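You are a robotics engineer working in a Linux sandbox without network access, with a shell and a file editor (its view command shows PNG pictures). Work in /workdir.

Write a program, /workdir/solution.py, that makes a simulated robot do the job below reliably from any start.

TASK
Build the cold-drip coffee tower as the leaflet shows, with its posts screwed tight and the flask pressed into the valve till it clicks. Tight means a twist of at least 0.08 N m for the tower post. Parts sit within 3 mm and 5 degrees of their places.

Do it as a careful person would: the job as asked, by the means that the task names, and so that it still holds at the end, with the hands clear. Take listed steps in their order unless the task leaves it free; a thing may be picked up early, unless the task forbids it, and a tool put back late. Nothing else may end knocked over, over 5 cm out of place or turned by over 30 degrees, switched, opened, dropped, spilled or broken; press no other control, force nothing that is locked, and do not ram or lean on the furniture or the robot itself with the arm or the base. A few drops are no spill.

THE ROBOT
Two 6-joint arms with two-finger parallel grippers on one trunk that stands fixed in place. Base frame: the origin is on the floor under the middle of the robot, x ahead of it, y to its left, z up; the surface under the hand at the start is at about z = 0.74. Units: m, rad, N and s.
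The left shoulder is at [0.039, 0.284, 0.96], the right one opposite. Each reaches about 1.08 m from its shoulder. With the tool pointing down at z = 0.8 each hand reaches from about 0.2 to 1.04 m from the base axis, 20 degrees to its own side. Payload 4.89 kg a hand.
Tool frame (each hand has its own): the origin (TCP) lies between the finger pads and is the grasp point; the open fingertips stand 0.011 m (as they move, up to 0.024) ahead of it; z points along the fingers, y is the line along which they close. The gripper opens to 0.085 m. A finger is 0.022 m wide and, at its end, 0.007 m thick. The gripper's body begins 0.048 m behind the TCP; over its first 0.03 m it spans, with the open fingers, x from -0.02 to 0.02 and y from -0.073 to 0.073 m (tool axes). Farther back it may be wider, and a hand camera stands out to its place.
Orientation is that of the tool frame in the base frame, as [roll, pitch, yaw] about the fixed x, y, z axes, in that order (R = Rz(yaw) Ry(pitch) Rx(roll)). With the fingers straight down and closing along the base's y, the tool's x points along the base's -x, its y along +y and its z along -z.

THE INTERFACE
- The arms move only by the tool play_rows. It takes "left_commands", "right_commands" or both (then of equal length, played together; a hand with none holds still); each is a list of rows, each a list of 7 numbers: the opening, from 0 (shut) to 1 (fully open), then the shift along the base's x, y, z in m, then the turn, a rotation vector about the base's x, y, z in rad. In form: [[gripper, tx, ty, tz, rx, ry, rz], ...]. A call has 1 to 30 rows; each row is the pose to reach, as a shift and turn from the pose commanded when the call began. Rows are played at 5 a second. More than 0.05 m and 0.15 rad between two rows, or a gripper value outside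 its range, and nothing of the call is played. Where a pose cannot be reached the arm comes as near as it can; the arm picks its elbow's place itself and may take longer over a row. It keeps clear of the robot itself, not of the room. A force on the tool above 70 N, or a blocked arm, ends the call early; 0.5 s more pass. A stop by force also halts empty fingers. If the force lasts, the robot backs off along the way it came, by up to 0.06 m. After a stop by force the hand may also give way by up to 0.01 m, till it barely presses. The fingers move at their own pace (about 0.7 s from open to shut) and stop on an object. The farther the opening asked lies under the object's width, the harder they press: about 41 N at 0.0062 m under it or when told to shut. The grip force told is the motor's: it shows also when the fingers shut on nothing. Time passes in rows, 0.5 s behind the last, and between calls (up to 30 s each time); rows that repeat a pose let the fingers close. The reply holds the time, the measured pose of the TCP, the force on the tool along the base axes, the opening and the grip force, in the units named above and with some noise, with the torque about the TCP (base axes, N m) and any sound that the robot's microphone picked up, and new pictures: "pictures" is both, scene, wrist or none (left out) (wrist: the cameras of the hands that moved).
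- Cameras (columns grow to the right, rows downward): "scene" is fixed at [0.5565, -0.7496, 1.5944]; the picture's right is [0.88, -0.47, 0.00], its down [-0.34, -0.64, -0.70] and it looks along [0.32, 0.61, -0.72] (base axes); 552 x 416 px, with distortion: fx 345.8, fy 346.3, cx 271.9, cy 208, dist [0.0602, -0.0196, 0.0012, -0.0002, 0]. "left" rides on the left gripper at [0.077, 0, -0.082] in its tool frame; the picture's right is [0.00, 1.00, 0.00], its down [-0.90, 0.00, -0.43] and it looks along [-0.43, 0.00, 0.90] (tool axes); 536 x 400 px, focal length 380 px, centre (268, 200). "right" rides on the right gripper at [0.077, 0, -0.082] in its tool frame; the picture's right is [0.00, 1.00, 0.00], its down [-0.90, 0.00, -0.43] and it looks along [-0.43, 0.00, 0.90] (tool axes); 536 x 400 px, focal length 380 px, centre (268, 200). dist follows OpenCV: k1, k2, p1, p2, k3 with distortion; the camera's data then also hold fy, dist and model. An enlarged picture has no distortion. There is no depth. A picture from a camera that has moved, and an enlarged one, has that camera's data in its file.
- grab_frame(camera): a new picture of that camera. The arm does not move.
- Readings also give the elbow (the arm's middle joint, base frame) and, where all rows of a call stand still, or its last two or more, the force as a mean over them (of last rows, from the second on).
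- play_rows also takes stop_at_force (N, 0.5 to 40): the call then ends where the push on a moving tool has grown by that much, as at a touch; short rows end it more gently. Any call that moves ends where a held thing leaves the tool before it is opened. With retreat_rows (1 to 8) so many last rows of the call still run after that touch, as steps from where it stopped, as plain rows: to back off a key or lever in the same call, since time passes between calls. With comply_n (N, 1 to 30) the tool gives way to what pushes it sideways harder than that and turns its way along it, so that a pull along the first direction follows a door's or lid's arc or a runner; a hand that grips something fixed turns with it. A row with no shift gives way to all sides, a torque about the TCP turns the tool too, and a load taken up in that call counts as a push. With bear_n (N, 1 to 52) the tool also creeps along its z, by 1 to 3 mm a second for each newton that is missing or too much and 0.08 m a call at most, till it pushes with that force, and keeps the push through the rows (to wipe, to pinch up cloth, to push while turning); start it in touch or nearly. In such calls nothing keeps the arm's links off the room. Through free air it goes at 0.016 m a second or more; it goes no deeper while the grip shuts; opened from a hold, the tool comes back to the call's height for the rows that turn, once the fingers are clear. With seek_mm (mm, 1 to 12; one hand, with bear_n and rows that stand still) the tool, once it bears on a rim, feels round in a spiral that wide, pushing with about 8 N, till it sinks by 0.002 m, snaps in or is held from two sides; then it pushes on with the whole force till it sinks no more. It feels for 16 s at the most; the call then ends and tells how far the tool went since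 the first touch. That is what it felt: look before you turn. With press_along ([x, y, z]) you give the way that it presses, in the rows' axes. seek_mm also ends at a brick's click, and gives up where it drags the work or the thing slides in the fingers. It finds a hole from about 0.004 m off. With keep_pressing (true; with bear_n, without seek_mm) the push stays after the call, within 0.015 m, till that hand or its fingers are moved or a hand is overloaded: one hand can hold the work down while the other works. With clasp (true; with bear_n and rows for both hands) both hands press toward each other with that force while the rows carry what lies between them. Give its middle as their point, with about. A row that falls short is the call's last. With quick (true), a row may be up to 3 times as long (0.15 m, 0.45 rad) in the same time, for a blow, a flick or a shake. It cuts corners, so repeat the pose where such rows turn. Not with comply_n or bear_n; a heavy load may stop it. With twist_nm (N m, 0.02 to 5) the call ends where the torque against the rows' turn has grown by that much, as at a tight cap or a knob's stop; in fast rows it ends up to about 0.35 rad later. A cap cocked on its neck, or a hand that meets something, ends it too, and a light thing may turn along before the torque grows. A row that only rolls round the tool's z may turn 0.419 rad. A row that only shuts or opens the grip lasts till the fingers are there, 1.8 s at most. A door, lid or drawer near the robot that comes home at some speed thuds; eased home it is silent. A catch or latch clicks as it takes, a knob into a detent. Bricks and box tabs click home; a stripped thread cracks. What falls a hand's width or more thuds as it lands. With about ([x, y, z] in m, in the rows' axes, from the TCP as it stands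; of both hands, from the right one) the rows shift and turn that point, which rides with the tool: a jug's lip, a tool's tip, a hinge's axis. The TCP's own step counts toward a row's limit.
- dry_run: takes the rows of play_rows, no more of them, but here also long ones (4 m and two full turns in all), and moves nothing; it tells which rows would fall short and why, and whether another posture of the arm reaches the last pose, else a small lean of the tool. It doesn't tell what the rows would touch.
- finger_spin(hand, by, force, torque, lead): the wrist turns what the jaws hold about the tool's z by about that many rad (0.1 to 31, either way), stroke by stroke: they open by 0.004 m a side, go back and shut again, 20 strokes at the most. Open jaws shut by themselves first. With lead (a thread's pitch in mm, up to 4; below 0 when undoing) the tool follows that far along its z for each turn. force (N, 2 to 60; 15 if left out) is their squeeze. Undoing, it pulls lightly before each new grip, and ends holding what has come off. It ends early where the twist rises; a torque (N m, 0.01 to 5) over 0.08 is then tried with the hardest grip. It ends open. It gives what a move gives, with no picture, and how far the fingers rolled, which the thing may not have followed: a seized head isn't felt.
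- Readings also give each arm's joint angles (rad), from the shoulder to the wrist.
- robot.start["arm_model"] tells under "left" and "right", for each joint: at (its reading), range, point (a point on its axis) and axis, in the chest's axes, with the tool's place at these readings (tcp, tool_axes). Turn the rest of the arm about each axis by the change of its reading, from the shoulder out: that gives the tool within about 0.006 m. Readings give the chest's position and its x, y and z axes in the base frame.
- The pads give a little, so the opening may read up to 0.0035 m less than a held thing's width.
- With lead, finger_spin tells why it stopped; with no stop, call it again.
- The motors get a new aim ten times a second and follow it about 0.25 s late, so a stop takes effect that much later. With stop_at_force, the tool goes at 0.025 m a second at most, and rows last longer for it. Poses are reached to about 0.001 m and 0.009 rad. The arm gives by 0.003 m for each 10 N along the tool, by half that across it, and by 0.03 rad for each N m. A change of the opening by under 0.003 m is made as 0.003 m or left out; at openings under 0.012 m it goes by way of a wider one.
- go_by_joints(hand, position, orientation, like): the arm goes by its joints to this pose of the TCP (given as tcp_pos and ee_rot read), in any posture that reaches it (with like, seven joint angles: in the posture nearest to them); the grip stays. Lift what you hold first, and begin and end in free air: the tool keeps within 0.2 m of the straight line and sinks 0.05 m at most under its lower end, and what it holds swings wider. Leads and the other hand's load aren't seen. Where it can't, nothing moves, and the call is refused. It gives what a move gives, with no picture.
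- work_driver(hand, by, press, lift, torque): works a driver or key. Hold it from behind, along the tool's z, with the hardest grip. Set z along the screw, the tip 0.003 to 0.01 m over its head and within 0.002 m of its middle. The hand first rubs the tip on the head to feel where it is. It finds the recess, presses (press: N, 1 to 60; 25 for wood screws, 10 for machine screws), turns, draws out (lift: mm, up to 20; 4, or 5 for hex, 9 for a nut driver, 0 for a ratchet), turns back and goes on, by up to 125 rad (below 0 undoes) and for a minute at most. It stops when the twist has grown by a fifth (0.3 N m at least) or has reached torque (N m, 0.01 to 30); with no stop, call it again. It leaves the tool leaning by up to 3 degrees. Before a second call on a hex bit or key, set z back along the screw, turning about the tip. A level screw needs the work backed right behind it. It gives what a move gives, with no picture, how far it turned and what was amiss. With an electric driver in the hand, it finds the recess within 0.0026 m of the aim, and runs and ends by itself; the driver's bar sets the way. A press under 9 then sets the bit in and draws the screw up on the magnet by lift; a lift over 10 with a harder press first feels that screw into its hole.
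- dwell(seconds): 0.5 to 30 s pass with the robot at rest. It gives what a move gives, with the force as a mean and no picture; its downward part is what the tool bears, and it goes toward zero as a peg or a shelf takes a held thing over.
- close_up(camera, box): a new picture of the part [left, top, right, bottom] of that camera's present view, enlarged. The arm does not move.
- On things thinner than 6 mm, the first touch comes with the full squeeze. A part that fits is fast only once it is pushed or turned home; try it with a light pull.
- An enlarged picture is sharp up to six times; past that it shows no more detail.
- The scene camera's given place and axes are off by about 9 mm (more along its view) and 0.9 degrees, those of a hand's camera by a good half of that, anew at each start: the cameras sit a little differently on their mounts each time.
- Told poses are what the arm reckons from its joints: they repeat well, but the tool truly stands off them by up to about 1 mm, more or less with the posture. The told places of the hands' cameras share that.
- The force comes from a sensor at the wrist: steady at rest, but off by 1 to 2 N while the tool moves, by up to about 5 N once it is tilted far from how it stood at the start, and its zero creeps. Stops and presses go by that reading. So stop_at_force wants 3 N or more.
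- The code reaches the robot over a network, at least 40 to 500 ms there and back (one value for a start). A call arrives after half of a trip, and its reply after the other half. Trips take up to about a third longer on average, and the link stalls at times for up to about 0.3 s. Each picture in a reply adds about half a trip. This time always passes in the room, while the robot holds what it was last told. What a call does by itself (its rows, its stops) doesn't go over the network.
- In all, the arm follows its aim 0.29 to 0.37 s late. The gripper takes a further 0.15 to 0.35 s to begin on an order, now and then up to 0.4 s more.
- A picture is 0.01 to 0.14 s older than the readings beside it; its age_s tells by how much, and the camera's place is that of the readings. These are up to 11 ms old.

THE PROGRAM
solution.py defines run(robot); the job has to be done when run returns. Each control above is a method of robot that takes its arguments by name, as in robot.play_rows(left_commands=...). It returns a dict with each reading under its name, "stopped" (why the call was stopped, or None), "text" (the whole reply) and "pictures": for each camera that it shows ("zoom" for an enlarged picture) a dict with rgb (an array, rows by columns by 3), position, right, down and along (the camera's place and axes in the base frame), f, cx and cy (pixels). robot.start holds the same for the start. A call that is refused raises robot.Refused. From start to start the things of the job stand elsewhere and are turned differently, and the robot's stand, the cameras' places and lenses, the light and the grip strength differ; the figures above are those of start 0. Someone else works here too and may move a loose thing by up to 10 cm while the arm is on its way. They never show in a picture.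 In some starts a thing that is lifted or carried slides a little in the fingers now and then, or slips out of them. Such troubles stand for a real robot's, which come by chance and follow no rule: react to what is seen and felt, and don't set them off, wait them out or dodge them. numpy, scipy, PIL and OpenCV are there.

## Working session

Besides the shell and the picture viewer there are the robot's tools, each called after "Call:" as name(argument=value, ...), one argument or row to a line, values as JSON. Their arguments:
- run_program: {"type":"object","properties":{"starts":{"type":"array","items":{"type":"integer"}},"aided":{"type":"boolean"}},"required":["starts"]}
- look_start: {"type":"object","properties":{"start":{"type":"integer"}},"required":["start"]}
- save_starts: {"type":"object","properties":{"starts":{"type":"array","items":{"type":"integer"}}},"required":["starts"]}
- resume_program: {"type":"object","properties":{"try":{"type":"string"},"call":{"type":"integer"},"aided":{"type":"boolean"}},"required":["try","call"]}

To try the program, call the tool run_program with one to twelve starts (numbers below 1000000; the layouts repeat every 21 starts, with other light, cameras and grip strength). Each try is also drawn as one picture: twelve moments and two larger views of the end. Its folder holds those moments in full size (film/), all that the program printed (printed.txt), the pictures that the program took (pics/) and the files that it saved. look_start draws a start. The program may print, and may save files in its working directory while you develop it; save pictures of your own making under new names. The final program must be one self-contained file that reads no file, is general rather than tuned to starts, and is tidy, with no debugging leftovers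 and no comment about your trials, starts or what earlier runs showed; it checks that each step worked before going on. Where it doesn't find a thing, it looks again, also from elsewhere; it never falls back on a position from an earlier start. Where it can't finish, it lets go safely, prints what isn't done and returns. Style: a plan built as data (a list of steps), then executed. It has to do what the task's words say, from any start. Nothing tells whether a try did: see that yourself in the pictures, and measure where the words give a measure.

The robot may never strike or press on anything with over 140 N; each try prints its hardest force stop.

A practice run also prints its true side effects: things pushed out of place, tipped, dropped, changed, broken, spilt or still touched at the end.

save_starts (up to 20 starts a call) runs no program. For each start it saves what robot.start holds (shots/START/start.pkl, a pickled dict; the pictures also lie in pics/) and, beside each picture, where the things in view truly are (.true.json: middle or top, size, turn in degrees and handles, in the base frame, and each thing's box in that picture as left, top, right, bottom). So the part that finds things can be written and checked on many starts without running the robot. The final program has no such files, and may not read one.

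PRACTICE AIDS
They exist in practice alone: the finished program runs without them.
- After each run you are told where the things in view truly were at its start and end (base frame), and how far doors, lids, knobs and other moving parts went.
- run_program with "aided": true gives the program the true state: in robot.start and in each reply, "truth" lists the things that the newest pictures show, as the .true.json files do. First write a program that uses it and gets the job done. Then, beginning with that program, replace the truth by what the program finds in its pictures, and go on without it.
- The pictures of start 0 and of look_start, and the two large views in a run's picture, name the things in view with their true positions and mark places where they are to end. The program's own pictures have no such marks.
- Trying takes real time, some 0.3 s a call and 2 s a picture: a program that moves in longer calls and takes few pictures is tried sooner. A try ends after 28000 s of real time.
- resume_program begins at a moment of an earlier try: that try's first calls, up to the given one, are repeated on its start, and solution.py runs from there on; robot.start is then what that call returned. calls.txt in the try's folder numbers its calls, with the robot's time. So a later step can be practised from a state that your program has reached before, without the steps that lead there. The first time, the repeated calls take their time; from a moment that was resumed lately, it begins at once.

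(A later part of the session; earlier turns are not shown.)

```bash
cd /workdir; cat src/e* src/f* src/g*
```

```text
# ---------------------------------------------------------------- one arm

GIVE = 0.00055


class Slipped(Trouble):
    """The held part has left the fingers."""


class Arm:
    def __init__(self, robot, side):
        self.robot, self.side = robot, side
        self.mount, self.table_tint, self.dazzled = CAMERA, None, False
        self.load = self.grip = self.hold = self.imprint = self.origin = self.way_out = None
        self.read(robot.start)
        self.opening = min(self.width, FULL_OPENING)

    def read(self, reply):
        def reading(name):
            return np.array(reply['%s_%s' % (self.side, name)], float)
        self.reply, heard = reply, reply.get('heard') or ''
        self.pose = Pose(reading('tcp_pos'), Rotation.from_euler('xyz', reading('ee_rot')).as_matrix())
        self.aim, self.width, self.force = self.pose, float(reading('gripper_width')), reading('ft_force')
        if self.load:
            self.load.pose = self.pose @ self.hold
            self.load.clicked |= 'snap' in heard or 'click' in heard

    @property
    def holds_post_by_tip(self):
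        return self.load.kind is POST and self.width < 0.01

    def call(self, control, **arguments):
        try:
            self.read(getattr(self.robot, control)(**arguments))
        except self.robot.Refused as refusal:
            raise Trouble('%s was refused: %s' % (control, refusal))
        trace(self, control, arguments)  # DEV
        stop = self.reply['stopped']
        if self.load and ('left the tool' in (stop or '') or self.width < self.opening + 0.002):
            raise Slipped('the %s slipped out of the fingers' % self.load.kind.name)
        return stop

    def rows(self, steps, **options):
        """Plays rows of shift and turn from the pose last aimed at, and tells why they were stopped, if they were."""
        rows, aim = np.c_[np.full(len(steps), self.opening / FULL_OPENING), steps], self.aim
        stop = self.call('play_rows', **{self.side + '_commands': rows.tolist()}, **options)
        if any('out of reach' in key for key in self.reply):
            raise Trouble('the %s arm fell short' % self.side)
        if not stop and 'bear_n' not in options:
            aim = Pose(aim.p + rows[-1, 1:4], turn(rows[-1, 4:]) @ aim.R)
            self.aim = aim if norm(aim.p - self.pose.p) < 0.002 + GIVE * norm(self.force) else self.pose
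            note('off', (self.pose.p - aim.p) / MM, turn_of(self.pose.R @ aim.R.T) / MM)  # DEV
        return stop

    def play(self, poses, **options):
        """Takes the tool through the poses, one a row."""
        while len(poses.p):
            steps = np.c_[poses.p - self.aim.p, turn_of(poses.R @ self.aim.R.T)][:30]
            count = np.r_[norm(steps[:, 3:], axis=1) < 2.3, False].argmin()
            stop = self.rows(steps[:count], **options)
            if stop:
                return stop
            poses = poses[count:]
        return None

    def follow(self, path, strides):
        """Runs along a dense path by at most the given stride a row, easing in and out."""
        turns = norm(turn_of(path.R[1:] @ np.swapaxes(path.R[:-1], 1, 2)), axis=1)
        due = np.r_[0, np.cumsum(np.maximum(norm(np.diff(path.p, axis=0), axis=1) / strides, turns / 0.115) + 1e-6)]
        times = np.r_[0, np.linspace(0, due[-1], int(due[-1]) + 2), due[-1]]
        times = np.minimum((times[1:-1] + times[2:]) / 2, due[-1])
        places = np.stack([np.interp(times, due, along) for along in path.p.T], 1)
        stop = self.play(Pose(places, Slerp(due, Rotation.from_matrix(path.R))(times).as_matrix()))
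        if stop:
            raise Trouble('the %s arm was stopped: %s' % (self.side, stop))

    def shift(self, goal, stride=0.015):
        self.follow(straight(self.aim, goal), stride)

    def holding_at(self, pose):
        """The tool's pose that puts the load in this pose, or in one that is only turned about the load's axis."""
        return alike(self.load, pose) @ self.hold.inverse()

    def nudge(self, by):
        """A small shift, after which the force is read at rest."""
        self.rows([[*by, 0, 0, 0]] * 3)
        self.force = np.array(self.reply.get(self.side + '_mean force', self.force))

    def wiggle(self, size, rise):
        """Shifts the load to and fro and turns it about its axis, less and less, so that what holds it lines up."""
        phases = np.arange(1, 25) * np.pi / 4
        sizes, axis = size * np.minimum(1, np.linspace(2, 0, 24)), self.load.pose.p
        shifts = sizes[:, None] * np.c_[np.sin(phases), np.sin(phases * 2 / 3), 0 * phases] + rise * UP
        self.play(Pose(axis + shifts, yawed(sizes / (HOLE_CIRCLE * MM) * np.sin(phases * 4 / 3))) @ self.aim.shifted(-axis))

    def feel(self, goal, force=5.0, stride=0.005):
        """Goes straight towards the goal till the tool meets that force, and tells whether it did."""
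        return bool(self.play(straight(self.aim, goal, stride)[1:], stop_at_force=force))

    def set_opening(self, opening):
        self.opening = float(np.clip(opening, 0, FULL_OPENING))
        self.rows(np.zeros((2, 6)))

    def look(self):
        self.rows(np.zeros((1, 6)), pictures='wrist')
        remember(self)  # DEV
        return View(self, self.reply['pictures'][self.side])


def alike(thing, pose):
    """The pose, turned about its axis as near to the thing's own as the part's shape allows."""
    spin = Pose(pose.p, pose.R.T @ swing(thing.pose.axis, pose.axis) @ thing.pose.R).yaw
    return pose.spun(spin - wrapped(spin, 2 * np.pi / thing.kind.sides) if thing.kind.sides else spin)
# ---------------------------------------------------------------- what is on the table

STOCK = [BASE, FULL_RACK, LARGE_HOLDER, SMALL_HOLDER, FLASK, CARAFE, CUP, LID, FUNNEL, SPREADER, VALVE,
         FINIAL, FINIAL, FINIAL, BLOCK]
LANDMARKS = (BASE, LARGE_HOLDER, SMALL_HOLDER, LID, FUNNEL, SPREADER, FINIAL)
GRID = np.stack(np.meshgrid(np.arange(0.4, 1.3, 0.005), np.arange(-0.95, 1.0, 0.005), [TABLE]), -1)[:, :, 0]


def stances(kind, fallen=False):
    """How a part is put out, and how else it may come to rest. The flask and the posts stand in their stands."""
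    upright = kind.resting(0).shifted({FLASK: 0.0055, POST: 0.006}.get(kind, 0) * UP)
    return [upright] + [stance for stance in kind.stances if stance.tilt > 0.01 and (fallen or kind is FLASK)]


def largest_patch(cells):
    """The convex outline of the largest patch of grid cells."""
    cells = cv2.morphologyEx(cells.astype(np.uint8), cv2.MORPH_OPEN, np.ones((3, 3)))
    _, labels, stats, _ = cv2.connectedComponentsWithStats(cells)
    if len(stats) < 2:
        return np.zeros((0, 2))
    hull = cv2.convexHull(GRID[labels == 1 + stats[1:, 4].argmax()][:, :2].astype(np.float32))
    return cv2.approxPolyDP(hull, 0.006, True)[:, 0].astype(float)


def outward(polygon):
    sides = np.roll(polygon, -1, 0) - polygon
    return sides[:, ::-1] * [1, -1] / norm(sides, axis=1)[:, None]


@dataclass
class Bench:
    """The things, the table's edge, and how often each arm and grip has led to trouble in the present step."""
    things: list = field(default_factory=list)
    edge: np.ndarray = None
    shunned: Counter = field(default_factory=Counter)

    def all(self, kind):
        return [thing for thing in self.things if thing.kind is kind]

    def present(self, *without):
        return [thing for thing in self.things if thing.state != 'lost' and thing not in without]

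    def lost(self):
        return [thing for thing in self.things if thing.state == 'lost']

    def drums(self, *without):
        return np.vstack([np.zeros((0, 8))] + [thing.drums() for thing in self.present(*without) if thing.state != 'held'])

    def margin(self, points):
        """How far inside the table's edge the points are."""
        return ((self.edge * outward(self.edge)).sum(1) - points[..., :2] @ outward(self.edge).T).min(-1)

    def is_possible(self, kind, poses):
        """Which poses rest on the table or on a thing, clear of the leaflet. An upright flask stands in the block."""
        middles, skin = (poses @ Pose(kind.middle)).p, poses.place(kind.skin)
        resting = np.minimum(depth_outside(skin, self.drums()), skin[..., 2] - TABLE).min(1) < 0.012
        clear = [depth_outside(middles, leaflet.drums()) > 0.015 for leaflet in self.all(LEAFLET)]
        under = [norm((middles - flask.middle)[:, :2], axis=1) < 0.02
                 for flask in self.all(FLASK) if kind is BLOCK and flask.pose.tilt < 0.2]
        return np.all([resting, self.margin(middles) > 0] + clear + under, 0)

    def map_table(self, views):
        """Finds the table's edge, and the leaflet by its lower edge."""
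        table, white = (np.array([view.sample(view.shade(colour), GRID) for view in in_true_colours(views)]) > 0.7
                        for colour in ('table', 'white'))
        self.edge = largest_patch(table.any(0))
        if len(self.edge) < 3:
            raise Trouble('the table is not in view')
        paper = (white.sum(0) > 2 * (table & ~white).sum(0)) & (self.margin(GRID) > -0.1)
        paper = largest_patch(cv2.morphologyEx(paper.astype(np.uint8), cv2.MORPH_CLOSE, np.ones((4, 4))))
        if len(paper) > 2:
            side = np.argmax(norm(np.roll(paper, -1, 0) - paper, axis=1) * (outward(paper)[:, 0] < -0.85))
            frame = Pose(np.r_[paper[side], TABLE], yawed(bearing(-outward(paper)[side])))
            back, along = frame.R[:2, :2].T @ (paper - paper[side]).T
            middle = (along[back < 0.04].min() + along[back < 0.04].max()) / 2
            self.things = [thing for thing in self.things if thing.kind is not LEAFLET]
            self.things.append(Thing(LEAFLET, frame @ Pose(np.array([0, middle, 0])), 'fixed'))

    def missing(self):
        kinds = list(STOCK)
        for thing in self.things:
            if thing.kind not in (POST, LEAFLET):
                kinds.remove(FULL_RACK if thing.kind is RACK else thing.kind)
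        return kinds

    def take_stock(self, views):
        """Adds the parts that these views show for the first time. The base tells roughly how the cameras sit."""
        for kind in self.missing():
            search = Search(kind, views, self.present())
            thing = search.best(stances(kind), self.is_possible, least=0.1 if kind is BASE else 0.3)
            if thing and kind is FULL_RACK:
                self.things += [Thing(POST, thing.pose @ Pose(place)) for place in RACK_PLACES]
                self.things.append(Thing(RACK, thing.pose, 'fixed'))
            elif thing:
                self.things.append(Thing(kind, thing.pose, 'fixed' if kind is BLOCK else 'loose'))
            if kind is BASE:
                if not thing:
                    return
                self.calibrate(views, (16, 8, 4))
                search.refit(self.things[-1], stances(BASE))

    def calibrate(self, views, reaches=(8, 4, 2)):
        """Finds how the cameras sit on their mounts, from parts that they saw in several poses of the wrist."""
        bodies = [loose_body(thing) for thing in self.present() if thing.kind in LANDMARKS]
        fit(bodies, views, self.present(), reaches, list(dict.fromkeys(view.arm for view in views)))

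    def refit(self, views):
        for thing in self.present(*self.all(LEAFLET)):
            Search(thing.kind, views, self.present(thing)).refit(thing, stances(thing.kind))

    def search(self, thing, views):
        """Looks for a part anywhere in these views, also leaning or on top of others, and tells whether it's there."""
        kind, known = thing.kind, self.present(thing)
        fallen = kind is not BASE
        tops = {round(other.pose.place(other.kind.points)[:, 2].max() - TABLE, 2)
                for other in known if other.kind.sides or other.state == 'built' and other.kind is not POST}
        others = [kind.resting(tilt) for tilt in np.linspace(0, np.pi, 19)]
        others += [stance.shifted(top * UP) for stance in kind.stances for top in tops]
        found = Search(kind, views, known, fallen).best(stances(kind, fallen), self.is_possible, others * fallen)
        if found:
            thing.pose, thing.state = found.pose, 'loose'
        return bool(found)

    def review(self, thing, views):
        """Notes which of a fallen part's neighbours no longer fit their places."""
        for other in self.present(thing):
            ends = thing.pose.p, thing.pose.place(2 * thing.kind.middle)
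            if other.state == 'loose' and self.gaps(ends[0], ends[1][None], other)[0] < 0.1:
                body = fit([loose_body(other)], views, self.present(), (8, 4, 2))
                if body.marks > 40 and body.merit < 0.35:
                    other.state = 'lost'

    def risk(self, low):
        """For a route with a load: a fall does more harm from higher up, and near the table's edge."""
        return lambda places: 1 + 20 * (places[:, 2] - low) + 20 * np.maximum(0.15 - self.margin(places), 0)

    def ceiling(self, point):
        """How high a hand has to rise from this point to be out from between the posts."""
        posts = [post for post in self.all(POST) if post.state == 'built']
        among = posts and norm((point - self.all(BASE)[0].pose.p)[:2]) < BASE.radius + 0.01
        return TABLE + 0.35 if among else TABLE

    def gaps(self, starts, ends, thing):
        """How near the thing comes, seen from above, to each of some straight lines."""
        skin = thing.pose.place(thing.kind.skin)[:, None, :2]
        lines = (ends - starts)[..., :2]
        share = np.clip(((skin - starts[..., :2]) * lines).sum(-1) / ((lines ** 2).sum(-1) + 1e-9), 0, 1)
        return norm(skin - starts[..., :2] - share[..., None] * lines, axis=-1).min(0) - 0.003
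# ---------------------------------------------------------------- choosing grips and places

TILTS = np.radians([0, 12, 25, 35, 45, 55, 65, 75, 90])
FROM_BELOW = np.radians([105, 115, 125, 135])
TIPPING = np.radians(60)
TAKING_PLAY, LEAVING_PLAY = 0.016, 0.009
STANDOFF, LONGEST_LEVER = 0.08, 0.08


@dataclass(eq=False)
class Grip:
    """The tool's pose in the part's frame, and the part's width between the pads."""
    tool: Pose
    width: float
    cost: float
    as_planned: bool = True


def grip_in(kind, zone, tilt, flip):
    """The pads' corners stay above the zone's floor, and off the table when the part lies or is upside down."""
    along, across = abs(np.cos(tilt)), abs(np.sin(tilt))
    bite = 10 if tilt < 0.9 else np.clip((zone.width / 2 - 2.5 - 11 * along) / across, 3, 10)
    corner = bite * along + 11 * across
    height = kind.height / MM - 2.5 - corner if tilt in FROM_BELOW else zone.floor + corner
    R = pitched(tilt) @ FINGERS_DOWN @ yawed(flip)
    tool = Pose(np.array([zone.out, 0, height]) * MM + (bite * MM - fingertip(zone.width * MM)) * R[:, 2], R)
    return Grip(tool, zone.width * MM, kind.zones.index(zone) / 2 + abs(tilt) * (0.6 if flip else 1.2) + (10 - bite) / 5)


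@cache
def grips(kind):
    """Grips that lean about the line of the jaws, with the camera under or over the hand, the best first."""
    tilts = np.r_[TILTS, -TILTS[1:4] if kind.sides else [] if kind is POST else FROM_BELOW]
    return sorted((grip_in(kind, zone, tilt, flip) for zone in kind.zones for tilt in tilts
                   for flip in ((0, np.pi) if tilt or kind.sides else (0,))), key=lambda grip: grip.cost)


def awkwardness(space, lines):
    """For each tool pose of some stacks that are passed in turn: more for little room or reach, infinite for none."""
    slack = np.min([joint_slack(posture(space.side, tools)[0]) for tools in lines], 0)
    cost = np.where(slack > 0.06, 6 * np.maximum(0.35 - slack, 0) + 0.05 / (0.5 + slack.clip(0)), np.inf)
    for tools in lines:
        left = np.flatnonzero(cost < np.inf)
        gaps = space.clearance(tools[left])
        cost[left] += np.where(gaps > 0.001, 3 * np.maximum(1 - gaps / 0.018, 0) ** 2 / len(lines), np.inf)
    return cost


class Stop:
    """A pose at which a part is to be taken or left, among the things that stand on the bench by then."""

    def __init__(self, bench, thing, pose, taking, sink=0.0):
        self.kind, self.pose, self.taking, self.sink = thing.kind, pose, taking, sink
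        self.others, self.own = bench.drums(thing), Thing(thing.kind, pose).drums()
        self.ceiling, self.shunned, self.known = bench.ceiling(pose.place(thing.kind.middle)), bench.shunned, {}

    def rise(self, grip):
        """How far off the hand begins to come in, and ends going out."""
        return max(STANDOFF, self.sink + 0.045, self.ceiling - (self.pose @ grip.tool).p[2])

    def away(self, tools):
        """The side on which the empty hand comes or goes: from behind to take a part, but from above among the posts."""
        return -tools.axis if self.taking and self.ceiling == TABLE else UP

    def lift(self, grip):
        """How far above this pose the part is carried: no higher than clears what it stands on or in."""
        if not self.sink and self.ceiling == TABLE:
            for lift in (0.032, 0.055):
                if depth_outside(self.pose.shifted(lift * UP).place(self.kind.points), self.others).min() > 0.015:
                    return lift
        return self.rise(grip)

    def options(self, side, grip):
        """The part's poses here as it is turned about its axis, with this grip's cost and the wrist's roll for each."""
        if (side, grip) not in self.known:
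            poses = self.pose.spun(np.linspace(0, 2 * np.pi, self.kind.sides or 120, endpoint=False))
            tools, rise = poses @ grip.tool, self.rise(grip)
            play = TAKING_PLAY if self.taking else LEAVING_PLAY
            spheres = hand_spheres(grip.width + play, play)
            steps = np.linspace(0, rise, 2 + int(rise / 0.03))
            space = Space(side, self.others, padded(spheres, 0.004 if self.sink else 0.002))
            cost = awkwardness(space, [tools.shifted(step * UP) for step in steps])
            cost[norm((tools.p - self.pose.place(self.kind.middle))[:, :2], axis=1) > LONGEST_LEVER] = np.inf
            cost += 6 * np.abs(tools.R[:, 2, 1])
            left = np.flatnonzero((cost < np.inf) & grip.as_planned)
            cost[left] += awkwardness(Space(side, np.vstack([self.others, self.own]), spheres),
                                      [tools[left].shifted(step * self.away(tools[left])) for step in steps])
            self.known[side, grip] = poses, cost / 2, wrist_roll(side, tools)
        return self.known[side, grip]


@dataclass
class Move:
    """The part's pose at the start is turned about its axis to suit the grip."""
    side: str
    grip: Grip
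    pose: Pose
    start: Stop
    end: Stop
    cost: float


def wrist_roll(side, tools):
    return np.nan_to_num(posture(side, tools)[0][:, 5])


def rolling_cost(angles):
    return 0.03 * np.abs(angles) + 0.3 * np.maximum(np.abs(angles) - 2, 0)


def plan_move(start, end):
    """The best arm and grip for taking a part from one stop to the other, or None."""
    best, least = None, np.inf
    for grip, side in product(grips(start.kind), SIDES):
        cost = grip.cost + start.shunned[side, grip]
        if cost < least and cost + end.options(side, grip)[1].min() < least:
            (poses, taking, rolls), (_, leaving, later_rolls) = start.options(side, grip), end.options(side, grip)
            costs = cost + taking + (leaving + rolling_cost(rolls[:, None] - later_rolls)).min(1)
            if costs.min() < least:
                best, least = Move(side, grip, poses[costs.argmin()], start, end, costs.min()), costs.min()
    return best


def leaving_tilt(thing):
    """How a part is left on the table. One that is upside down is left leaning, from where it drops onto its foot."""
    return thing.kind.leans[0] if thing.kind.leans else TIPPING if thing.pose.tilt > 2.4 else 0


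def free_spots(bench, thing, site, tilt):
    """Poses on the table for a part, clear of the other things and of the base's way to its site, near ones first."""
    base, rest = bench.all(BASE)[0], thing.kind.resting(tilt)
    rest = rest.shifted(-rest.place(thing.kind.middle) * [1, 1, 0])
    radius = norm(rest.place(thing.kind.points)[:, :2], axis=1).max()
    headings = np.radians([0, 45, -45, 180, 90, -90, 135, -135] if tilt > 0.1 else [0])
    spots = GRID[::3, ::3].reshape(-1, 3)
    spots = spots[bench.margin(spots) > radius + 0.025]
    room = np.min([bench.gaps(spots, spots, other) for other in bench.present(thing)]
                  + [norm(spots - point, axis=1) - BASE.radius - 0.02 for point in np.linspace(base.pose.p, site, 9)], 0)
    room -= radius
    far = np.min([norm((spots - shoulder(side))[:, :2], axis=1) for side in SIDES], 0)
    cost = norm(spots - thing.middle, axis=1) + 8 * np.maximum(0.055 - room, 0) + 3 * np.maximum(far - 0.8, 0)
    cost += 2 * np.maximum(0.1 - bench.margin(spots), 0)
    cost[room < 0.015] = np.inf
    for _ in range(6 if tilt > 0.1 else 20):
        if cost.min() == np.inf:
            return
        spot = spots[cost.argmin()]
        cost[norm(spots - spot, axis=1) < 0.06] = np.inf
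        ahead = bearing(spot - min(map(shoulder, SIDES), key=lambda joint: norm(spot - joint)))
        yield from (Pose(spot * [1, 1, 0], yawed(ahead + heading)) @ rest for heading in headings)


def choose_site(bench):
    """Where the base is to stand: in easy reach of both arms, with few things in its way."""
    base = bench.all(BASE)[0]
    sites = GRID.reshape(-1, 3)
    sites = np.vstack([base.pose.p, sites[(np.abs(sites[:, :2] - [0.7, 0]) < [0.16, 0.22]).all(1)]])
    left, right = (norm((sites - shoulder(side))[:, :2], axis=1) for side in ('left', 'right'))
    cost = norm(sites - base.pose.p, axis=1) + 60 * (np.maximum(left - 0.79, 0) + np.maximum(right - 0.765, 0))
    for angle in base.pose.yaw + THIRDS:
        posts = sites + HOLE_CIRCLE * MM * level(angle)
        cost += 100 * np.maximum(np.min([norm((posts - shoulder(side))[:, :2], axis=1) for side in SIDES], 0) - 0.82, 0)
    cost += 300 * np.maximum(BASE.radius + 0.01 - bench.margin(sites), 0)
    for thing in bench.present(base):
        lack = crowding(bench, thing, sites)
        cost += 600 * lack if thing.state == 'fixed' else (lack > 0) * (2.5 if thing.kind is FLASK else 0.5)
    return sites[cost.argmin()]


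def crowding(bench, thing, sites):
    """By how much a thing is too near to the base's way to each site, or to the tower that is to stand there."""
    start = bench.all(BASE)[0].pose.p
    on_the_way = min(0.012, bench.gaps(start, start[None], thing)[0] - BASE.radius - 0.003)
    return np.maximum(0, BASE.radius + np.maximum(on_the_way - bench.gaps(start, sites, thing),
                                                  0.025 - bench.gaps(sites, sites, thing)))
```

```bash
cd /workdir; ls runs | tail -12; for s in 70; do d=$(ls -d runs/036_*$s* | head -1); echo $d; grep -n -E "TROUBLE|found again|locate large|take large|set down" $d/log.txt | head -60; done
```

```text
032_start56
032_start59
036_start44
036_start48
036_start50
036_start59
036_start60
036_start61
036_start62
036_start67
036_start70
036_start74
runs/036_start70
6:59/26 take large holder left tilt 0.00 under
7:63/28 locate large holder [-0.6 0.5 -0.0] tilt 0.00 0.92 0.92 merit 0.92
13:73/30 set down large holder [0.820 0.520 0.740] 0.00 [0.2 0.2 -0.2]
54:163/50 found again carafe [0.655 -0.132 0.790] tilt 0.00 moved 8.46
109:237/68 take large holder left tilt 25.00 under
110:241/70 locate large holder [-0.1 0.3 -0.0] tilt 0.00 0.80 0.79 merit 0.80
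111:243/70 TROUBLE the fingers met something on their way to the large holder 
113:258/75 found again large holder [0.831 0.365 0.774] tilt 127.12 moved 126.11
115:264/78 found again large holder [0.877 0.479 0.747] tilt 0.00 moved 125.61
117:264/78 take large holder left tilt 35.00 under
118:268/80 locate large holder [-0.0 -0.2 -0.0] tilt 0.00 0.42 0.46 merit 0.46
119:270/80 TROUBLE the fingers met something on their way to the large holder 
121:285/85 found again large holder [0.883 0.482 0.740] tilt 171.14 moved 8.72
123:285/85 TROUBLE no grip takes the large holder to its place 
125:309/94 found again large holder [0.879 0.479 0.747] tilt 0.00 moved 0.11
127:309/94 take large holder left tilt 25.00 under
128:313/96 locate large holder [-0.7 -0.2 -0.0] tilt 0.00 0.82 0.83 merit 0.83
```

```bash
cd /workdir; cat src/d*
```

```text
# ---------------------------------------------------------------- pictures

# Lowest and highest log brightness, red less green and blue less green, each beside the table's own.
COLOURS = {
    'table': [(-0.55, 0.3), (-0.022, 0.022), (-0.045, 0.045)],
    'pine': [(-0.8, -0.12), (0.035, 0.1), (-0.12, 0.01)],
    'wood': [(-1.45, -0.45), (0.1, 0.3), (-0.12, 0.14)],
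    'hole': [(-3.0, -0.95), (0.0, 0.45), (-0.2, 0.2)],
    'black': [(-3.0, -0.65), (-0.12, 0.06), (-0.05, 0.3)],
    'step': [(-3.0, -0.9), (-0.08, 0.08), (-0.05, 0.25)],
    'grounds': [(-1.4, -0.65), (-0.02, 0.16), (-0.03, 0.12)],
    'glass': [(-0.65, -0.06), (-0.14, -0.04), (-0.08, 0.05)],
    'tan': [(-1.0, -0.15), (0.1, 0.33), (-0.35, -0.06)],
    'red': [(-1.1, -0.2), (0.36, 1.0), (-0.2, 0.1)],
    'brass': [(-1.6, 0.2), (0.05, 0.45), (-1.6, -0.35)],
    'white': [(-0.4, 0.7), (-0.09, -0.02), (0.08, 0.18)],
    'steel': [(-0.6, 0.7), (-0.1, -0.01), (0.08, 0.24)],
}
COLOUR_BLUR = np.float32([0.15, 0.02, 0.03])
CONTRAST = np.array([[1 / 3, 1 / 3, 1 / 3], [2, -2, 0], [0, -1.5, 1.5]]).T


def likeness(tones, colour):
    low, high = np.float32(COLOURS[colour]).T
    return np.exp(-((np.maximum(0, np.maximum(low - tones, tones - high)) / COLOUR_BLUR) ** 2).sum(-1))


def tones_of(rgb):
    red, green, blue = np.moveaxis(np.log(rgb + 8), -1, 0)
    return np.stack([(red + green + blue) / 3, red - green, blue - green], -1)


def sampled(image, pixels):
    return cv2.remap(image, np.float32(pixels), None, cv2.INTER_LINEAR, borderMode=cv2.BORDER_REPLICATE)


class View:
    """A picture of a hand camera, with its colours told beside the table's. A dazzled camera tells only outlines."""

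    def __init__(self, arm, picture):
        self.arm, self.tool, self.width = arm, arm.pose, arm.width
        self.focal, self.centre = picture['f'], np.array([picture['cx'], picture['cy']]) - 0.5
        self.size = np.array(picture['rgb'].shape[1::-1])
        self.rgb = cv2.GaussianBlur(picture['rgb'].astype(np.float32), (0, 0), 0.7)
        tones, self.shades = tones_of(self.rgb), {}
        if arm.table_tint is None:
            arm.table_tint = np.median(tones[90:280, 130:-130, 1:], axis=(0, 1))
            arm.dazzled = np.median(self.rgb[90:280, 130:-130].max(-1)) > 243
        bare = (np.abs(tones[..., 1:] - arm.table_tint) < [0.035, 0.06]).all(-1) & (tones[..., 0] > 4.2)
        self.table = np.median(tones[bare][::7], 0) if bare.sum() > 15000 else np.float32([4.9, *arm.table_tint])

    @property
    def camera(self):
        return self.tool @ self.arm.mount

    @cached_property
    def unblocked(self):
        pixels = np.indices(self.size // 4).T.reshape(-1, 2) * 4 + 1.5
        free = self.shows(self.camera.p + self.rays(pixels)).reshape(self.size[::-1] // 4)
        return cv2.resize(free.astype(np.float32), tuple(self.size)) > 0.9

    def shade(self, colour):
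        """How much each pixel is like the colour."""
        if colour not in self.shades:
            match = likeness(tones_of(self.rgb) - self.table, colour) * self.unblocked
            self.shades[colour] = cv2.convertScaleAbs(match, alpha=255)
        return self.shades[colour] / np.float32(255)

    def project(self, points):
        local = self.camera.inverse().place(points)
        return self.focal * local[:, :2] / np.maximum(local[:, 2:], 1e-3) + self.centre

    def sample(self, image, points):
        columns, rows = self.project(points.reshape(-1, 3)).round().clip(0, self.size - 1).astype(int).T
        return image[rows, columns].reshape(points.shape[:-1] + image.shape[2:]).astype(np.float32)

    def rays(self, pixels):
        return np.c_[(pixels - self.centre) / self.focal, np.ones(len(pixels))] @ self.camera.R.T

    def at_height(self, pixels, z):
        rays, eye = self.rays(pixels), self.camera.p
        return eye + rays * (z - eye[2]) / np.minimum(rays[:, 2:], -1e-3)

    def shows(self, points):
        """Which points lie inside the picture and not behind the fingers."""
        pixels = self.project(points)
        inside = (pixels > 4).all(1) & (pixels < self.size - 5).all(1)
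        eye = self.arm.mount.p
        rays = self.tool.inverse().place(points) - eye
        across = np.abs(rays[:, 0]).clip(1e-6)
        leave = np.minimum((fingertip(self.width) + 0.003 - eye[2]) / rays[:, 2].clip(1e-6), (eye[0] + 0.013) / across)
        first, last = eye + rays * ((eye[0] - 0.013) / across)[:, None], eye + rays * np.minimum(leave, 1)[:, None]
        blocked = (last[:, 0] < 0.013) & (np.abs(last[:, 1]) > self.width / 2 - 0.0015)
        return inside & ~(blocked & (np.abs(first[:, 1]) < self.width / 2 + 0.014 + 0.7 * np.abs(first[:, 2] - 0.02)))

    def lacks(self, thing):
        """Whether the table shows bare where the thing should be."""
        bare = [self.sample(self.shade('table'), points) * (1 - self.sample(self.shade(colour), points))
                for colour, probes in thing.kind.probes.items() for points in [thing.pose.place(probes)]]
        return np.concatenate(bare).mean() > 0.65 and not self.arm.dazzled

    def hulls(self, things):
        """The outline of each solid in view, by its corners as points of the part and as pixels."""
        found, eye = [], self.camera.inverse()
        for thing in things:
            for solid in thing.kind.solids:
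                local = (eye @ thing.pose).place(solid.points)
                ahead = local[:, 2] > 0.025
                pixels = self.focal * local[ahead, :2] / local[ahead, 2:] + self.centre
                if len(pixels) > 2 and (pixels.max(0) > 0).all() and (pixels.min(0) < self.size).all():
                    corners = cv2.convexHull(pixels.astype(np.float32), returnPoints=False)[:, 0]
                    found.append((thing, solid, solid.points[ahead][corners], pixels[corners]))
        return found

    def cover(self, hulls, grow):
        mask = np.zeros(self.size[::-1], np.uint8)
        for *_, pixels in hulls:
            cv2.fillConvexPoly(mask, (pixels * 8).round().astype(np.int32), 1, shift=3)
        return cv2.dilate(mask, np.ones((2 * grow + 1,) * 2)) > 0

    def outline(self, thing, hulls):
        """Points of the part on its visible outline, with their normals and colours."""
        hulls = [hull for hull in hulls if hull[1].colour]
        for _, solid, corners, pixels in [hull for hull in hulls if hull[0] is thing]:
            sides = np.roll(pixels, -1, 0) - pixels
            ends = np.r_[0, np.cumsum(norm(sides, axis=1))]
            along = np.linspace(1e-6, ends[-1], int(np.clip(ends[-1] / 4, 20, 200)), endpoint=False)
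            side = np.searchsorted(ends, along) - 1
            share = ((along - ends[side]) / (ends[side + 1] - ends[side]))[:, None]
            points = corners[side] * (1 - share) + np.roll(corners, -1, 0)[side] * share
            placed = thing.pose.place(points)
            spots, clear = self.project(placed), self.shows(placed)
            for other, piece, _, border in hulls:
                if piece.colour in ('hole', 'step', 'glass') or other is thing and (piece is solid or piece.colour == 'tan'):
                    continue
                over = overlapped(spots, border)
                if piece.colour != solid.colour and over.any():
                    over &= placed[:, 2] < other.pose.place(piece.points)[:, 2].max() - 0.001
                clear &= ~over
            if clear.any():
                normals = sides[side, ::-1] * [1, -1] / norm(sides[side], axis=1)[:, None]
                yield points[clear], normals[clear], solid.colour

    def edges(self, spots, normals, colour, reach):
        """Where the colour ends along each normal, how clear that edge is, and how well its colour fits."""
        offsets = np.arange(-reach - 3, reach + 3.1, 0.5)
        across = np.array([-1, 0, 1])[:, None, None, None] * (normals[:, None, ::-1] * [1, -1])
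        grid = spots[:, None] + offsets[:, None] * normals[:, None] + across
        rgb = np.mean([sampled(self.rgb, lines) for lines in grid], 0)
        change = gaussian_filter1d(rgb, 1.0, axis=1, order=1) / (rgb.mean((1, 2), keepdims=True) + 8)
        slope = norm(change @ CONTRAST, axis=2)
        match = likeness(tones_of(rgb) - self.table, colour)
        ending = np.maximum(match[:, 1:-11], match[:, 3:-9]) * (1 - 0.6 * match[:, 10:-2])
        ending = np.maximum(ending, 0.5 * self.arm.dazzled)
        peak = (slope[:, 6:-6] >= slope[:, 5:-7]) & (slope[:, 6:-6] >= slope[:, 7:-5])
        merit = peak * np.sqrt(slope[:, 6:-6]) * (0.15 + ending) / (1 + 0.5 * (offsets[6:-6] / reach) ** 2)
        best, rows = merit.argmax(1), np.arange(len(spots))
        before, here, after = (slope[rows, best + k] for k in (5, 6, 7))
        found = offsets[best + 6] + 0.25 * np.clip((before - after) / (before + after - 2 * here - 1e-9), -2, 2)
        clarity = peak[rows, best] * np.minimum(here / 0.02, 1)
        return spots + found[:, None] * normals, clarity, 0.15 + 0.85 * ending[rows, best]


def in_true_colours(views):
    return [view for view in views if not view.arm.dazzled] or views


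def overlapped(spots, border, margin=2.0):
    """Which pixels lie in or close to a convex polygon."""
    if (spots.min(0) > border.max(0) + margin).any() or (spots.max(0) < border.min(0) - margin).any():
        return np.zeros(len(spots), bool)
    normals = (np.roll(border, -1, 0) - border)[:, ::-1] * [1, -1]
    normals /= norm(normals, axis=1)[:, None] + 1e-9
    return (spots @ normals.T - (border * normals).sum(1)).max(1) < margin


# ---------------------------------------------------------------- fitting parts to their outlines

FIRM = 1e-6
ANY_WAY = [0.02, 0.02, 0.005, 0.15, 0.15, 0.15]
MOUNT_SPREAD = [0.004] * 3 + [0.007] * 3


@dataclass
class Body:
    """Things that move as one, by about the spread: a shift and a turn in the frame `about`."""
    things: list
    spread: list
    about: Pose
    marks: int = 0
    support: float = 0
    snugness: float = 0

    @property
    def found(self):
        """Enough of its outline was in view, and lay on edges of the right colour."""
        return self.marks >= 12 and self.support > 0.3

    @property
    def merit(self):
        """How well the outline fits, also where glass or a mirroring side has taken on another colour."""
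        return (self.support + self.snugness) / 2 * (self.marks >= 12)


def loose_body(thing):
    """A part that can slide and turn on the table."""
    round_and_upright = not thing.kind.sides and abs(thing.pose.axis[2]) > 0.9999
    return Body([thing], [0.02, 0.02, FIRM, FIRM, FIRM, FIRM if round_and_upright else 0.25], Pose(thing.middle))


def fit(bodies, views, others=(), reaches=(8, 4, 2), arms=()):
    """Moves the bodies, and the cameras of these arms on their mounts, till outlines and edges agree."""
    everything = {*others, *(thing for body in bodies for thing in body.things)}
    prior = np.ravel([body.spread for body in bodies] + [MOUNT_SPREAD] * len(arms)) ** -2.0
    moved = np.zeros(len(prior))
    for reach in reaches:
        marks = []
        for view in views:
            hulls = view.hulls(everything)
            marks += [(index, view, thing, points, normals,
                       *view.edges(view.project(thing.pose.place(points)), normals, colour, reach))
                      for index, body in enumerate(bodies) for thing in body.things
                      for points, normals, colour in view.outline(thing, hulls)]
        for scale in (reach, reach / 2, reach / 3, reach / 4):
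            curve, pull, hits = np.diag(prior), prior * moved, [[] for _ in bodies]
            for index, view, thing, points, normals, edges, clarity, hue in marks:
                misses, slopes = misfit(view, thing.pose.place(points), normals, edges, bodies[index].about)
                blocks = [index] + [len(bodies) + k for k, arm in enumerate(arms) if arm is view.arm]
                unknowns = (6 * np.array(blocks)[:, None] + np.arange(6)).ravel()
                slopes, weights = slopes[:, :len(unknowns)], clarity * hue / (1 + (misses / scale) ** 2)
                curve[np.ix_(unknowns, unknowns)] += slopes.T @ (slopes * weights[:, None])
                pull[unknowns] += slopes.T @ (weights * misses)
                hits[index].extend(np.c_[(np.abs(misses) < 1.5) & (clarity * hue > 0.35), (np.abs(misses) < 1) * clarity])
            step = -np.linalg.solve(curve, pull)
            moved += step
            changes = [Pose(change[:3], turn(change[3:])) for change in step.reshape(-1, 6)]
            for body, change, hit in zip(bodies, changes, hits):
                body.marks, (body.support, body.snugness) = len(hit), np.mean(hit or [(0, 0)], 0)
                for thing in body.things:
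                    thing.pose = body.about @ change @ body.about.inverse() @ thing.pose
            for arm, change in zip(arms, changes[len(bodies):]):
                arm.mount = arm.mount @ change
    return bodies[0]


def misfit(view, placed, normals, edges, about):
    """The pixels by which the points miss their edges, and how that changes as they or the camera move."""
    camera = view.camera
    local = camera.inverse().place(placed)
    flat = local[:, :2] / local[:, 2:]
    slope = np.c_[normals, -(normals * flat).sum(1)] * view.focal / local[:, 2:]
    pull = slope @ camera.R.T @ about.R
    misses = ((view.focal * flat + view.centre - edges) * normals).sum(1)
    return misses, np.c_[pull, np.cross(about.inverse().place(placed), pull), -slope, -np.cross(local, slope)]


# ---------------------------------------------------------------- watching a part in the fingers

class Imprint:
    """The contrast across the outline of a part just taken. It stays the same as long as the part stays put."""

    def __init__(self, view, hold, kind):
        thing = Thing(kind, view.tool @ hold)
        marks = list(view.outline(thing, view.hulls([thing])))
        points, normals = (np.vstack([mark[k] for mark in marks]) for k in (0, 1))
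        self.points, self.normals = (values[::len(values) // 120 + 1] for values in (points, normals))
        self.hold, self.first, self.agreement = hold, next(self.profiles(view, stacked([hold]))), 1

    @property
    def is_lost(self):
        return self.agreement < 0.2

    def profiles(self, view, holds):
        spots = view.project((view.tool @ holds).place(self.points).reshape(-1, 3)).reshape(len(holds.p), -1, 1, 2)
        tones, across = np.log(view.rgb + 20) @ np.float32(CONTRAST), np.arange(-7, 8)[:, None] * self.normals[:, None]
        for places in spots:
            strips = sampled(tones, places + across)
            steps = np.sqrt(norm(strips[:, 2:] - strips[:, :-2], axis=-1))
            steps -= steps.mean(1, keepdims=True)
            steps /= norm(steps, axis=1, keepdims=True) + 0.2
            yield steps.ravel() / (norm(steps) + 1e-9)

    def match(self, view, holds):
        """How alike the picture is for each hold, made a little less by its distance from the last one."""
        some = self.points[::10]
        distances = norm(holds.place(some) - self.hold.place(some), axis=-1).mean(1)
        return np.array([profile @ self.first for profile in self.profiles(view, holds)]) - 8 * distances

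    def follow(self, view):
        """The part's move in the tool's frame since the last picture: a slide down and a swing about the pads."""
        before, self.agreement = self.hold, self.match(view, stacked([self.hold]))[0]
        if self.agreement < 0.7:
            pads, random = (fingertip(view.width) - 0.008) * UP, np.random.default_rng(0)
            slides, angles = combinations(np.arange(0, 0.024, 0.0008), np.arange(-60, 61) * 0.005)
            holds = Pose(pads - slides[:, None] * view.tool.R[2] * [1, 0, 1], pitched(angles)) @ before.shifted(-pads)
            for scale in (0.0008, 0.0005, 0.0003, 0.0002):
                best = holds[np.argsort(-self.match(view, holds))[:6].repeat(50)]
                moves = random.normal(0, scale, (300, 3)) * (np.arange(300) % 50 > 0)[:, None]
                holds = Pose(pads + moves * [1, 0, 1], pitched(10 * moves[:, 1])) @ best.shifted(-pads)
            scores = self.match(view, holds)
            if scores.max() > max(self.agreement + 0.07, 0.25):
                self.hold, self.agreement = holds[scores.argmax()], scores.max()
        return self.hold @ before.inverse()


# ---------------------------------------------------------------- searching for parts

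WAYS = np.array([level(angle) for angle in np.arange(12) * np.pi / 6])


class Search:
    """Weighs where the colours that the known things leave unexplained speak for a kind of part."""

    def __init__(self, kind, views, known, fallen=False):
        self.kind, self.views, self.known, self.fallen = kind, views, known, fallen
        self.colours, self.probes = list(kind.probes), list(kind.probes.values())
        self.maps = {view: self.weigh_pixels(view) for view in in_true_colours(views)}
        self.random = np.random.default_rng(len(known) + len(views))

    def weigh_pixels(self, view):
        """Layers: the evidence for each colour, whether it counts, whether it's free, whether it's in view."""
        hulls = view.hulls(self.known)
        covered, explained = view.cover(hulls, 3), np.zeros(view.size[::-1], bool)
        for colour in {solid.colour for _, solid, *_ in hulls} - {None, 'step'}:
            explained |= view.cover([hull for hull in hulls if hull[1].colour == colour], 3) & (view.shade(colour) > 0.1)
        any_own = np.max([view.shade(colour) for colour in self.colours], 0)
        counts = view.unblocked & (~covered | ~explained & (any_own > 0.5))
        evidence = [counts * (np.maximum(view.shade(colour), 0.6 * any_own) - view.shade('table') * (1 - any_own))
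                    for colour in self.colours]
        free = np.maximum(np.maximum(view.shade('table'), view.shade('pine')), covered & view.unblocked)
        return np.dstack(evidence + [counts, free, view.unblocked]).astype(np.float16)

    def summed(self, points):
        return sum(view.sample(layers, points) for view, layers in self.maps.items()).mean(1)

    def evidence(self, poses):
        """From -1 for bare table to 1 for the part's own colours, and how many views' worth speak of it."""
        sums = [self.summed(poses.place(probes))[:, [layer, -3]] for layer, probes in enumerate(self.probes)]
        total, count = np.average(sums, 0, [len(probes) for probes in self.probes]).T
        return total / (count + 1e-6), count

    def score(self, poses):
        """The evidence, made less by few views and by a place that isn't surrounded by the table."""
        skin = poses.place(self.kind.skin)
        middle = skin.mean(1, keepdims=True)
        around = middle + WAYS * (((skin - middle) @ WAYS.T).max(1)[..., None] + 0.02)
        free, whole = self.summed(around * [1, 1, 0] + TABLE * UP)[:, -2:].T
        value, count = self.evidence(poses)
        return value * count / (count + 0.5) * np.minimum(1, 0.1 + 1.5 * free / (whole + 0.1))

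    def guesses(self, stances):
        """Poses that put some point of the part on some pixel of its colour, small patches included."""
        count, random = max(500, 6000 * self.fallen // len(self.maps) // len(self.probes)), self.random
        for view, layers in self.maps.items():
            for layer, probes in enumerate(self.probes):
                likely = cv2.erode((layers[..., layer] > 0.7).astype(np.uint8), np.ones((2, 2)))
                _, labels, stats, _ = cv2.connectedComponentsWithStats(likely)
                rows, columns = np.nonzero(likely & (stats[labels, 4] > 12))
                if len(rows):
                    chances = stats[labels[rows, columns], 4] ** -0.7
                    pixels = random.choice(np.c_[columns, rows], count, p=chances / chances.sum())
                    spins = Pose(np.zeros(3)).spun(random.uniform(0, 2 * np.pi, count))
                    poses = spins @ stacked(stances)[random.integers(len(stances), size=count)]
                    points = (poses @ Pose(random.choice(probes, count))).p
                    yield poses.shifted(view.at_height(pixels, points[:, 2:]) - points)

    def polish(self, thing):
        """Tries ever smaller moves on the table, or in all ways for a fallen part, and keeps the best."""
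        size = max(self.kind.radius, self.kind.height / 2)
        for scale in (0.012, 0.008, 0.006, 0.004, 0.003, 0.002):
            shifts, turns, slides = self.random.normal(0, scale, (3, 150, 3)) * (np.arange(150) > 0)[:, None]
            shifts = shifts * [1, 1, self.fallen / 2] + slides[:, :1] * thing.pose.axis * [1, 1, 0] * size / 0.04
            turns = turns * [self.fallen / 2, self.fallen / 2, 1.5] / size
            poses = Pose(thing.middle + shifts, turn(turns)) @ thing.pose.shifted(-thing.middle)
            thing.pose = poses[self.score(poses).argmax()]

    def refit(self, thing, stances):
        """Fits the outline, in one of the stances if that does about as well as a free pose."""
        if self.kind.sides:
            fit([loose_body(thing)], self.views, self.known, (12, 6))
            poses = thing.pose.spun(np.linspace(-np.pi, np.pi, 120) / self.kind.sides)
            thing.pose = poses[gaussian_filter1d(self.evidence(poses)[0], 2, mode='wrap').argmax()]
        if not self.fallen and thing.pose.tilt < 0.01:
            return fit([loose_body(thing)], self.views, self.known)
        free = fit([Body([thing], ANY_WAY, Pose(thing.middle))], self.views, self.known, (12, 8, 4, 2))
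        pose, gap = thing.settled(stances)
        rest = Thing(self.kind, pose)
        body = fit([loose_body(rest)], self.views, self.known, (6, 4, 2))
        if body.support < free.support * (0.75 if gap < 0.006 else 1):
            return replace(free, support=0.85 * free.support)
        thing.pose = rest.pose
        return body

    def candidates(self, stances, is_possible):
        """Rough poses, the likeliest first. A fallen part is also tried end for end."""
        batches = list(self.guesses(stances)) or [stacked(stances)]
        scores = np.concatenate([self.score(batch) for batch in batches])
        poses = Pose(np.vstack([batch.p for batch in batches]), np.vstack([batch.R for batch in batches]))
        poses = poses[np.argsort(-scores)[:600]]
        middles, scores = (poses @ Pose(self.kind.middle)).p, self.score(poses) * is_possible(self.kind, poses)
        while scores.max() > 0.1:
            first = scores.argmax()
            thing = Thing(self.kind, poses[first])
            self.polish(thing)
            yield scores[first], thing.pose
            if self.fallen and not self.kind.sides:
                yield scores[first], thing.pose @ Pose(self.kind.height * UP, FINGERS_DOWN)
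            scores[(norm(middles - middles[first], axis=1) < 0.02) & (poses.axis @ poses.axis[first] > 0.9)] = 0

    def best(self, stances, is_possible, others=(), least=0.3):
        """The part that fits best, in one of the stances or else near one of the other poses. None if none fits."""
        best, merit = None, 0
        for rough, pose in islice(self.candidates(stances * 3 + list(others), is_possible), 12 if self.fallen else 5):
            if rough < 0.8 * merit:
                break
            thing = Thing(self.kind, pose)
            body = self.refit(thing, stances)
            score = self.score(stacked([thing.pose]))[0] * is_possible(self.kind, stacked([thing.pose]))[0]
            STATE.get('tell') and print('   cand', round(rough, 2), thing.middle, np.degrees(thing.pose.tilt).round(), 'score %.2f support %.2f' % (score, body.support), body.marks)  # DEV
            if body.marks >= 12 and body.support > least and score > 0.25 and score * body.support > merit:
                best, merit = thing, score * body.support
        return best
```

```bash
cd /workdir; d=runs/036_start70; sed -n 1,14p $d/log.txt; sed -n 105,135p $d/log.txt; ls $d | grep -E "fit0(6[6-9]|7[0-9]|8[0-9]|9[0-6])"; grep -n -E "^ *(24[0-4]|26[7-9]|27[01])[ /:]" $d/trace.txt | head -20
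```

```text
0/0 tweak False False True
0/0 == step 0 find the parts t 0.00 cpu 1 MB 101
59/26 mounts [-1.8 -2.2 -3.8] [-0.5 -1.2 9.4] [('flask', [0.739, -0.381]), ('block', [0.739, -0.381])]
59/26 == step 1 set the base in its place t 176.20 cpu 34 MB 278
59/26 site [0.675 0.030 0.740] from [0.848 0.011 0.740]
59/26 take large holder left tilt 0.00 under
63/28 locate large holder [-0.6 0.5 -0.0] tilt 0.00 0.92 0.92 merit 0.92
66/28   width 28.10 force [-0.6 0.4 0.9]
67/29     true-est *large [-0.1  0.1  0.1] t0
67/29   stands 0.95 [-0.2 0.0 -0.0] 0.95 0.40 0.40 0.41 0.27
70/30     true-est *large [ 0.2 -0.1 -0. ] t0
70/30   hold 0.93
73/30 set down large holder [0.820 0.520 0.740] 0.00 [0.2 0.2 -0.2]
79/32 locate base [-0.3 0.4 -0.0] tilt 0.00 0.97 0.97 merit 0.97
233/67   lower False [0.1 1.4 10.8] push [-0.6 -0.2 0.2]
234/67   lower False [-0.1 0.8 0.8] push [0.4 -0.7 0.2]
237/68 confirm funnel [-0.2 0.7 -0.0] merit 0.87 0.89 53
237/68 == step 10 slide the large holder down the posts t 912.40 cpu 82 MB 278
237/68 take large holder left tilt 25.00 under
241/70 locate large holder [-0.1 0.3 -0.0] tilt 0.00 0.80 0.79 merit 0.80
243/70 TROUBLE the fingers met something on their way to the large holder 
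244/70 == step 10 slide the large holder down the posts t 934.60 cpu 83 MB 278
258/75 found again large holder [0.831 0.365 0.774] tilt 127.12 moved 126.11
258/75     true-est [39.9 95.8 -26.8] true tilt 0
264/78 found again large holder [0.877 0.479 0.747] tilt 0.00 moved 125.61
264/78     true-est [-6.1 -18.1 -0.5] true tilt 0
264/78 take large holder left tilt 35.00 under
268/80 locate large holder [-0.0 -0.2 -0.0] tilt 0.00 0.42 0.46 merit 0.46
270/80 TROUBLE the fingers met something on their way to the large holder 
271/80 == step 10 slide the large holder down the posts t 1021.60 cpu 97 MB 278
285/85 found again large holder [0.883 0.482 0.740] tilt 171.14 moved 8.72
285/85     true-est [-9.5 -20.1 7.0] true tilt 0
285/85 TROUBLE no grip takes the large holder to its place 
285/85 == step 10 slide the large holder down the posts t 1067.90 cpu 103 MB 278
309/94 found again large holder [0.879 0.479 0.747] tilt 0.00 moved 0.11
309/94     true-est [-6.0 -17.3 -0.5] true tilt 0
309/94 take large holder left tilt 25.00 under
313/96 locate large holder [-0.7 -0.2 -0.0] tilt 0.00 0.82 0.83 merit 0.83
316/96   width 28.10 force [-2.2 -1.0 -1.5]
317/97     true-est *large [ 0.5  0.  -0. ] t0
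317/97   stands 0.59 [-0.2 0.2 0.1] 0.59 0.34 0.38 0.57 0.38
321/98     true-est *large [ 0.3 -0.5 -0.2] t0
321/98   hold 0.88
321/98   tower [0.0 0.0] 0.00 support 0.00 0
321/98   tower [0.0 0.0] 0.00 support 0.00 0
fit066_033.jpg
fit066_034.jpg
fit066_035.jpg
fit067_036.jpg
fit067_037.jpg
fit067_038.jpg
fit068_039.jpg
fit070_040.jpg
fit075_041.jpg
fit078_042.jpg
fit080_043.jpg
fit085_044.jpg
fit094_045.jpg
fit096_046.jpg
464:240 t925 r play_r 1 [0. 0. 0.] p [ 449.8 -549.3 1140.4] F [-0.4 -0.1  0.3] T [-0.04, -0.08, -0.03] w62.4 
466:241 t926 l play_r 1 [0. 0. 0.] p [828.7 520.8 840.4] F [-0.9 -0.1 -1.6] T [0.03, -0.25, 0.0] w43.7 
468:242 t928 l play_r 2 [-0.1  0.4 -0. ] p [828.7 520.8 840.4] F [-1.1 -0.1 -1.1] T [0.02, -0.23, -0.01] w43.7 
470:243 t932 l play_r 17 [ 33.5   4.4 -72.5] p [857.1 525.3 779.5] F [-0.2 -0.6 -0.5] T [0.03, -0.28, 0.03] w43.7 {'stopped': "stopped in row 17 (left hand): the force on the tool changed by as much as was asked; the commanded pose now lies on the row's line, as f
471:244 t935 l play_r 7 [-28.9  -3.9  61.3] p [828.  521.2 839.7] F [-0.3 -0.3 -1.4] T [0.06, -0.16, -0.01] w43.7 
517:267 t1012 r play_r 1 [0. 0. 0.] p [ 449.4 -549.3 1139.9] F [-0.2  0.2  0.1] T [-0.06, -0.07, -0.02] w85.2 
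519:268 t1014 l play_r 1 [0. 0. 0.] p [872.1 476.6 832.3] F [-1.4 -0.3 -1.5] T [0.09, -0.3, -0.04] w43.9 
521:269 t1015 l play_r 2 [-0.  -0.2 -0. ] p [872.1 476.6 832.3] F [-1.3 -0.8 -1.3] T [0.13, -0.27, 0.0] w43.9 
523:270 t1019 l play_r 16 [ 40.6  21.4 -65.5] p [906.1 493.8 778.8] F [-1.4 -0.2 -0.2] T [0.09, -0.35, -0.02] w43.9 {'stopped': "stopped in row 16 (left hand): the force on the tool changed by as much as was asked; the commanded pose now lies on the row's line, as f
524:271 t1022 l play_r 7 [-34.2 -17.7  54.6] p [870.9 476.3 832.8] F [-1.4 -0.5 -1.4] T [0.11, -0.28, -0.04] w43.9 
```

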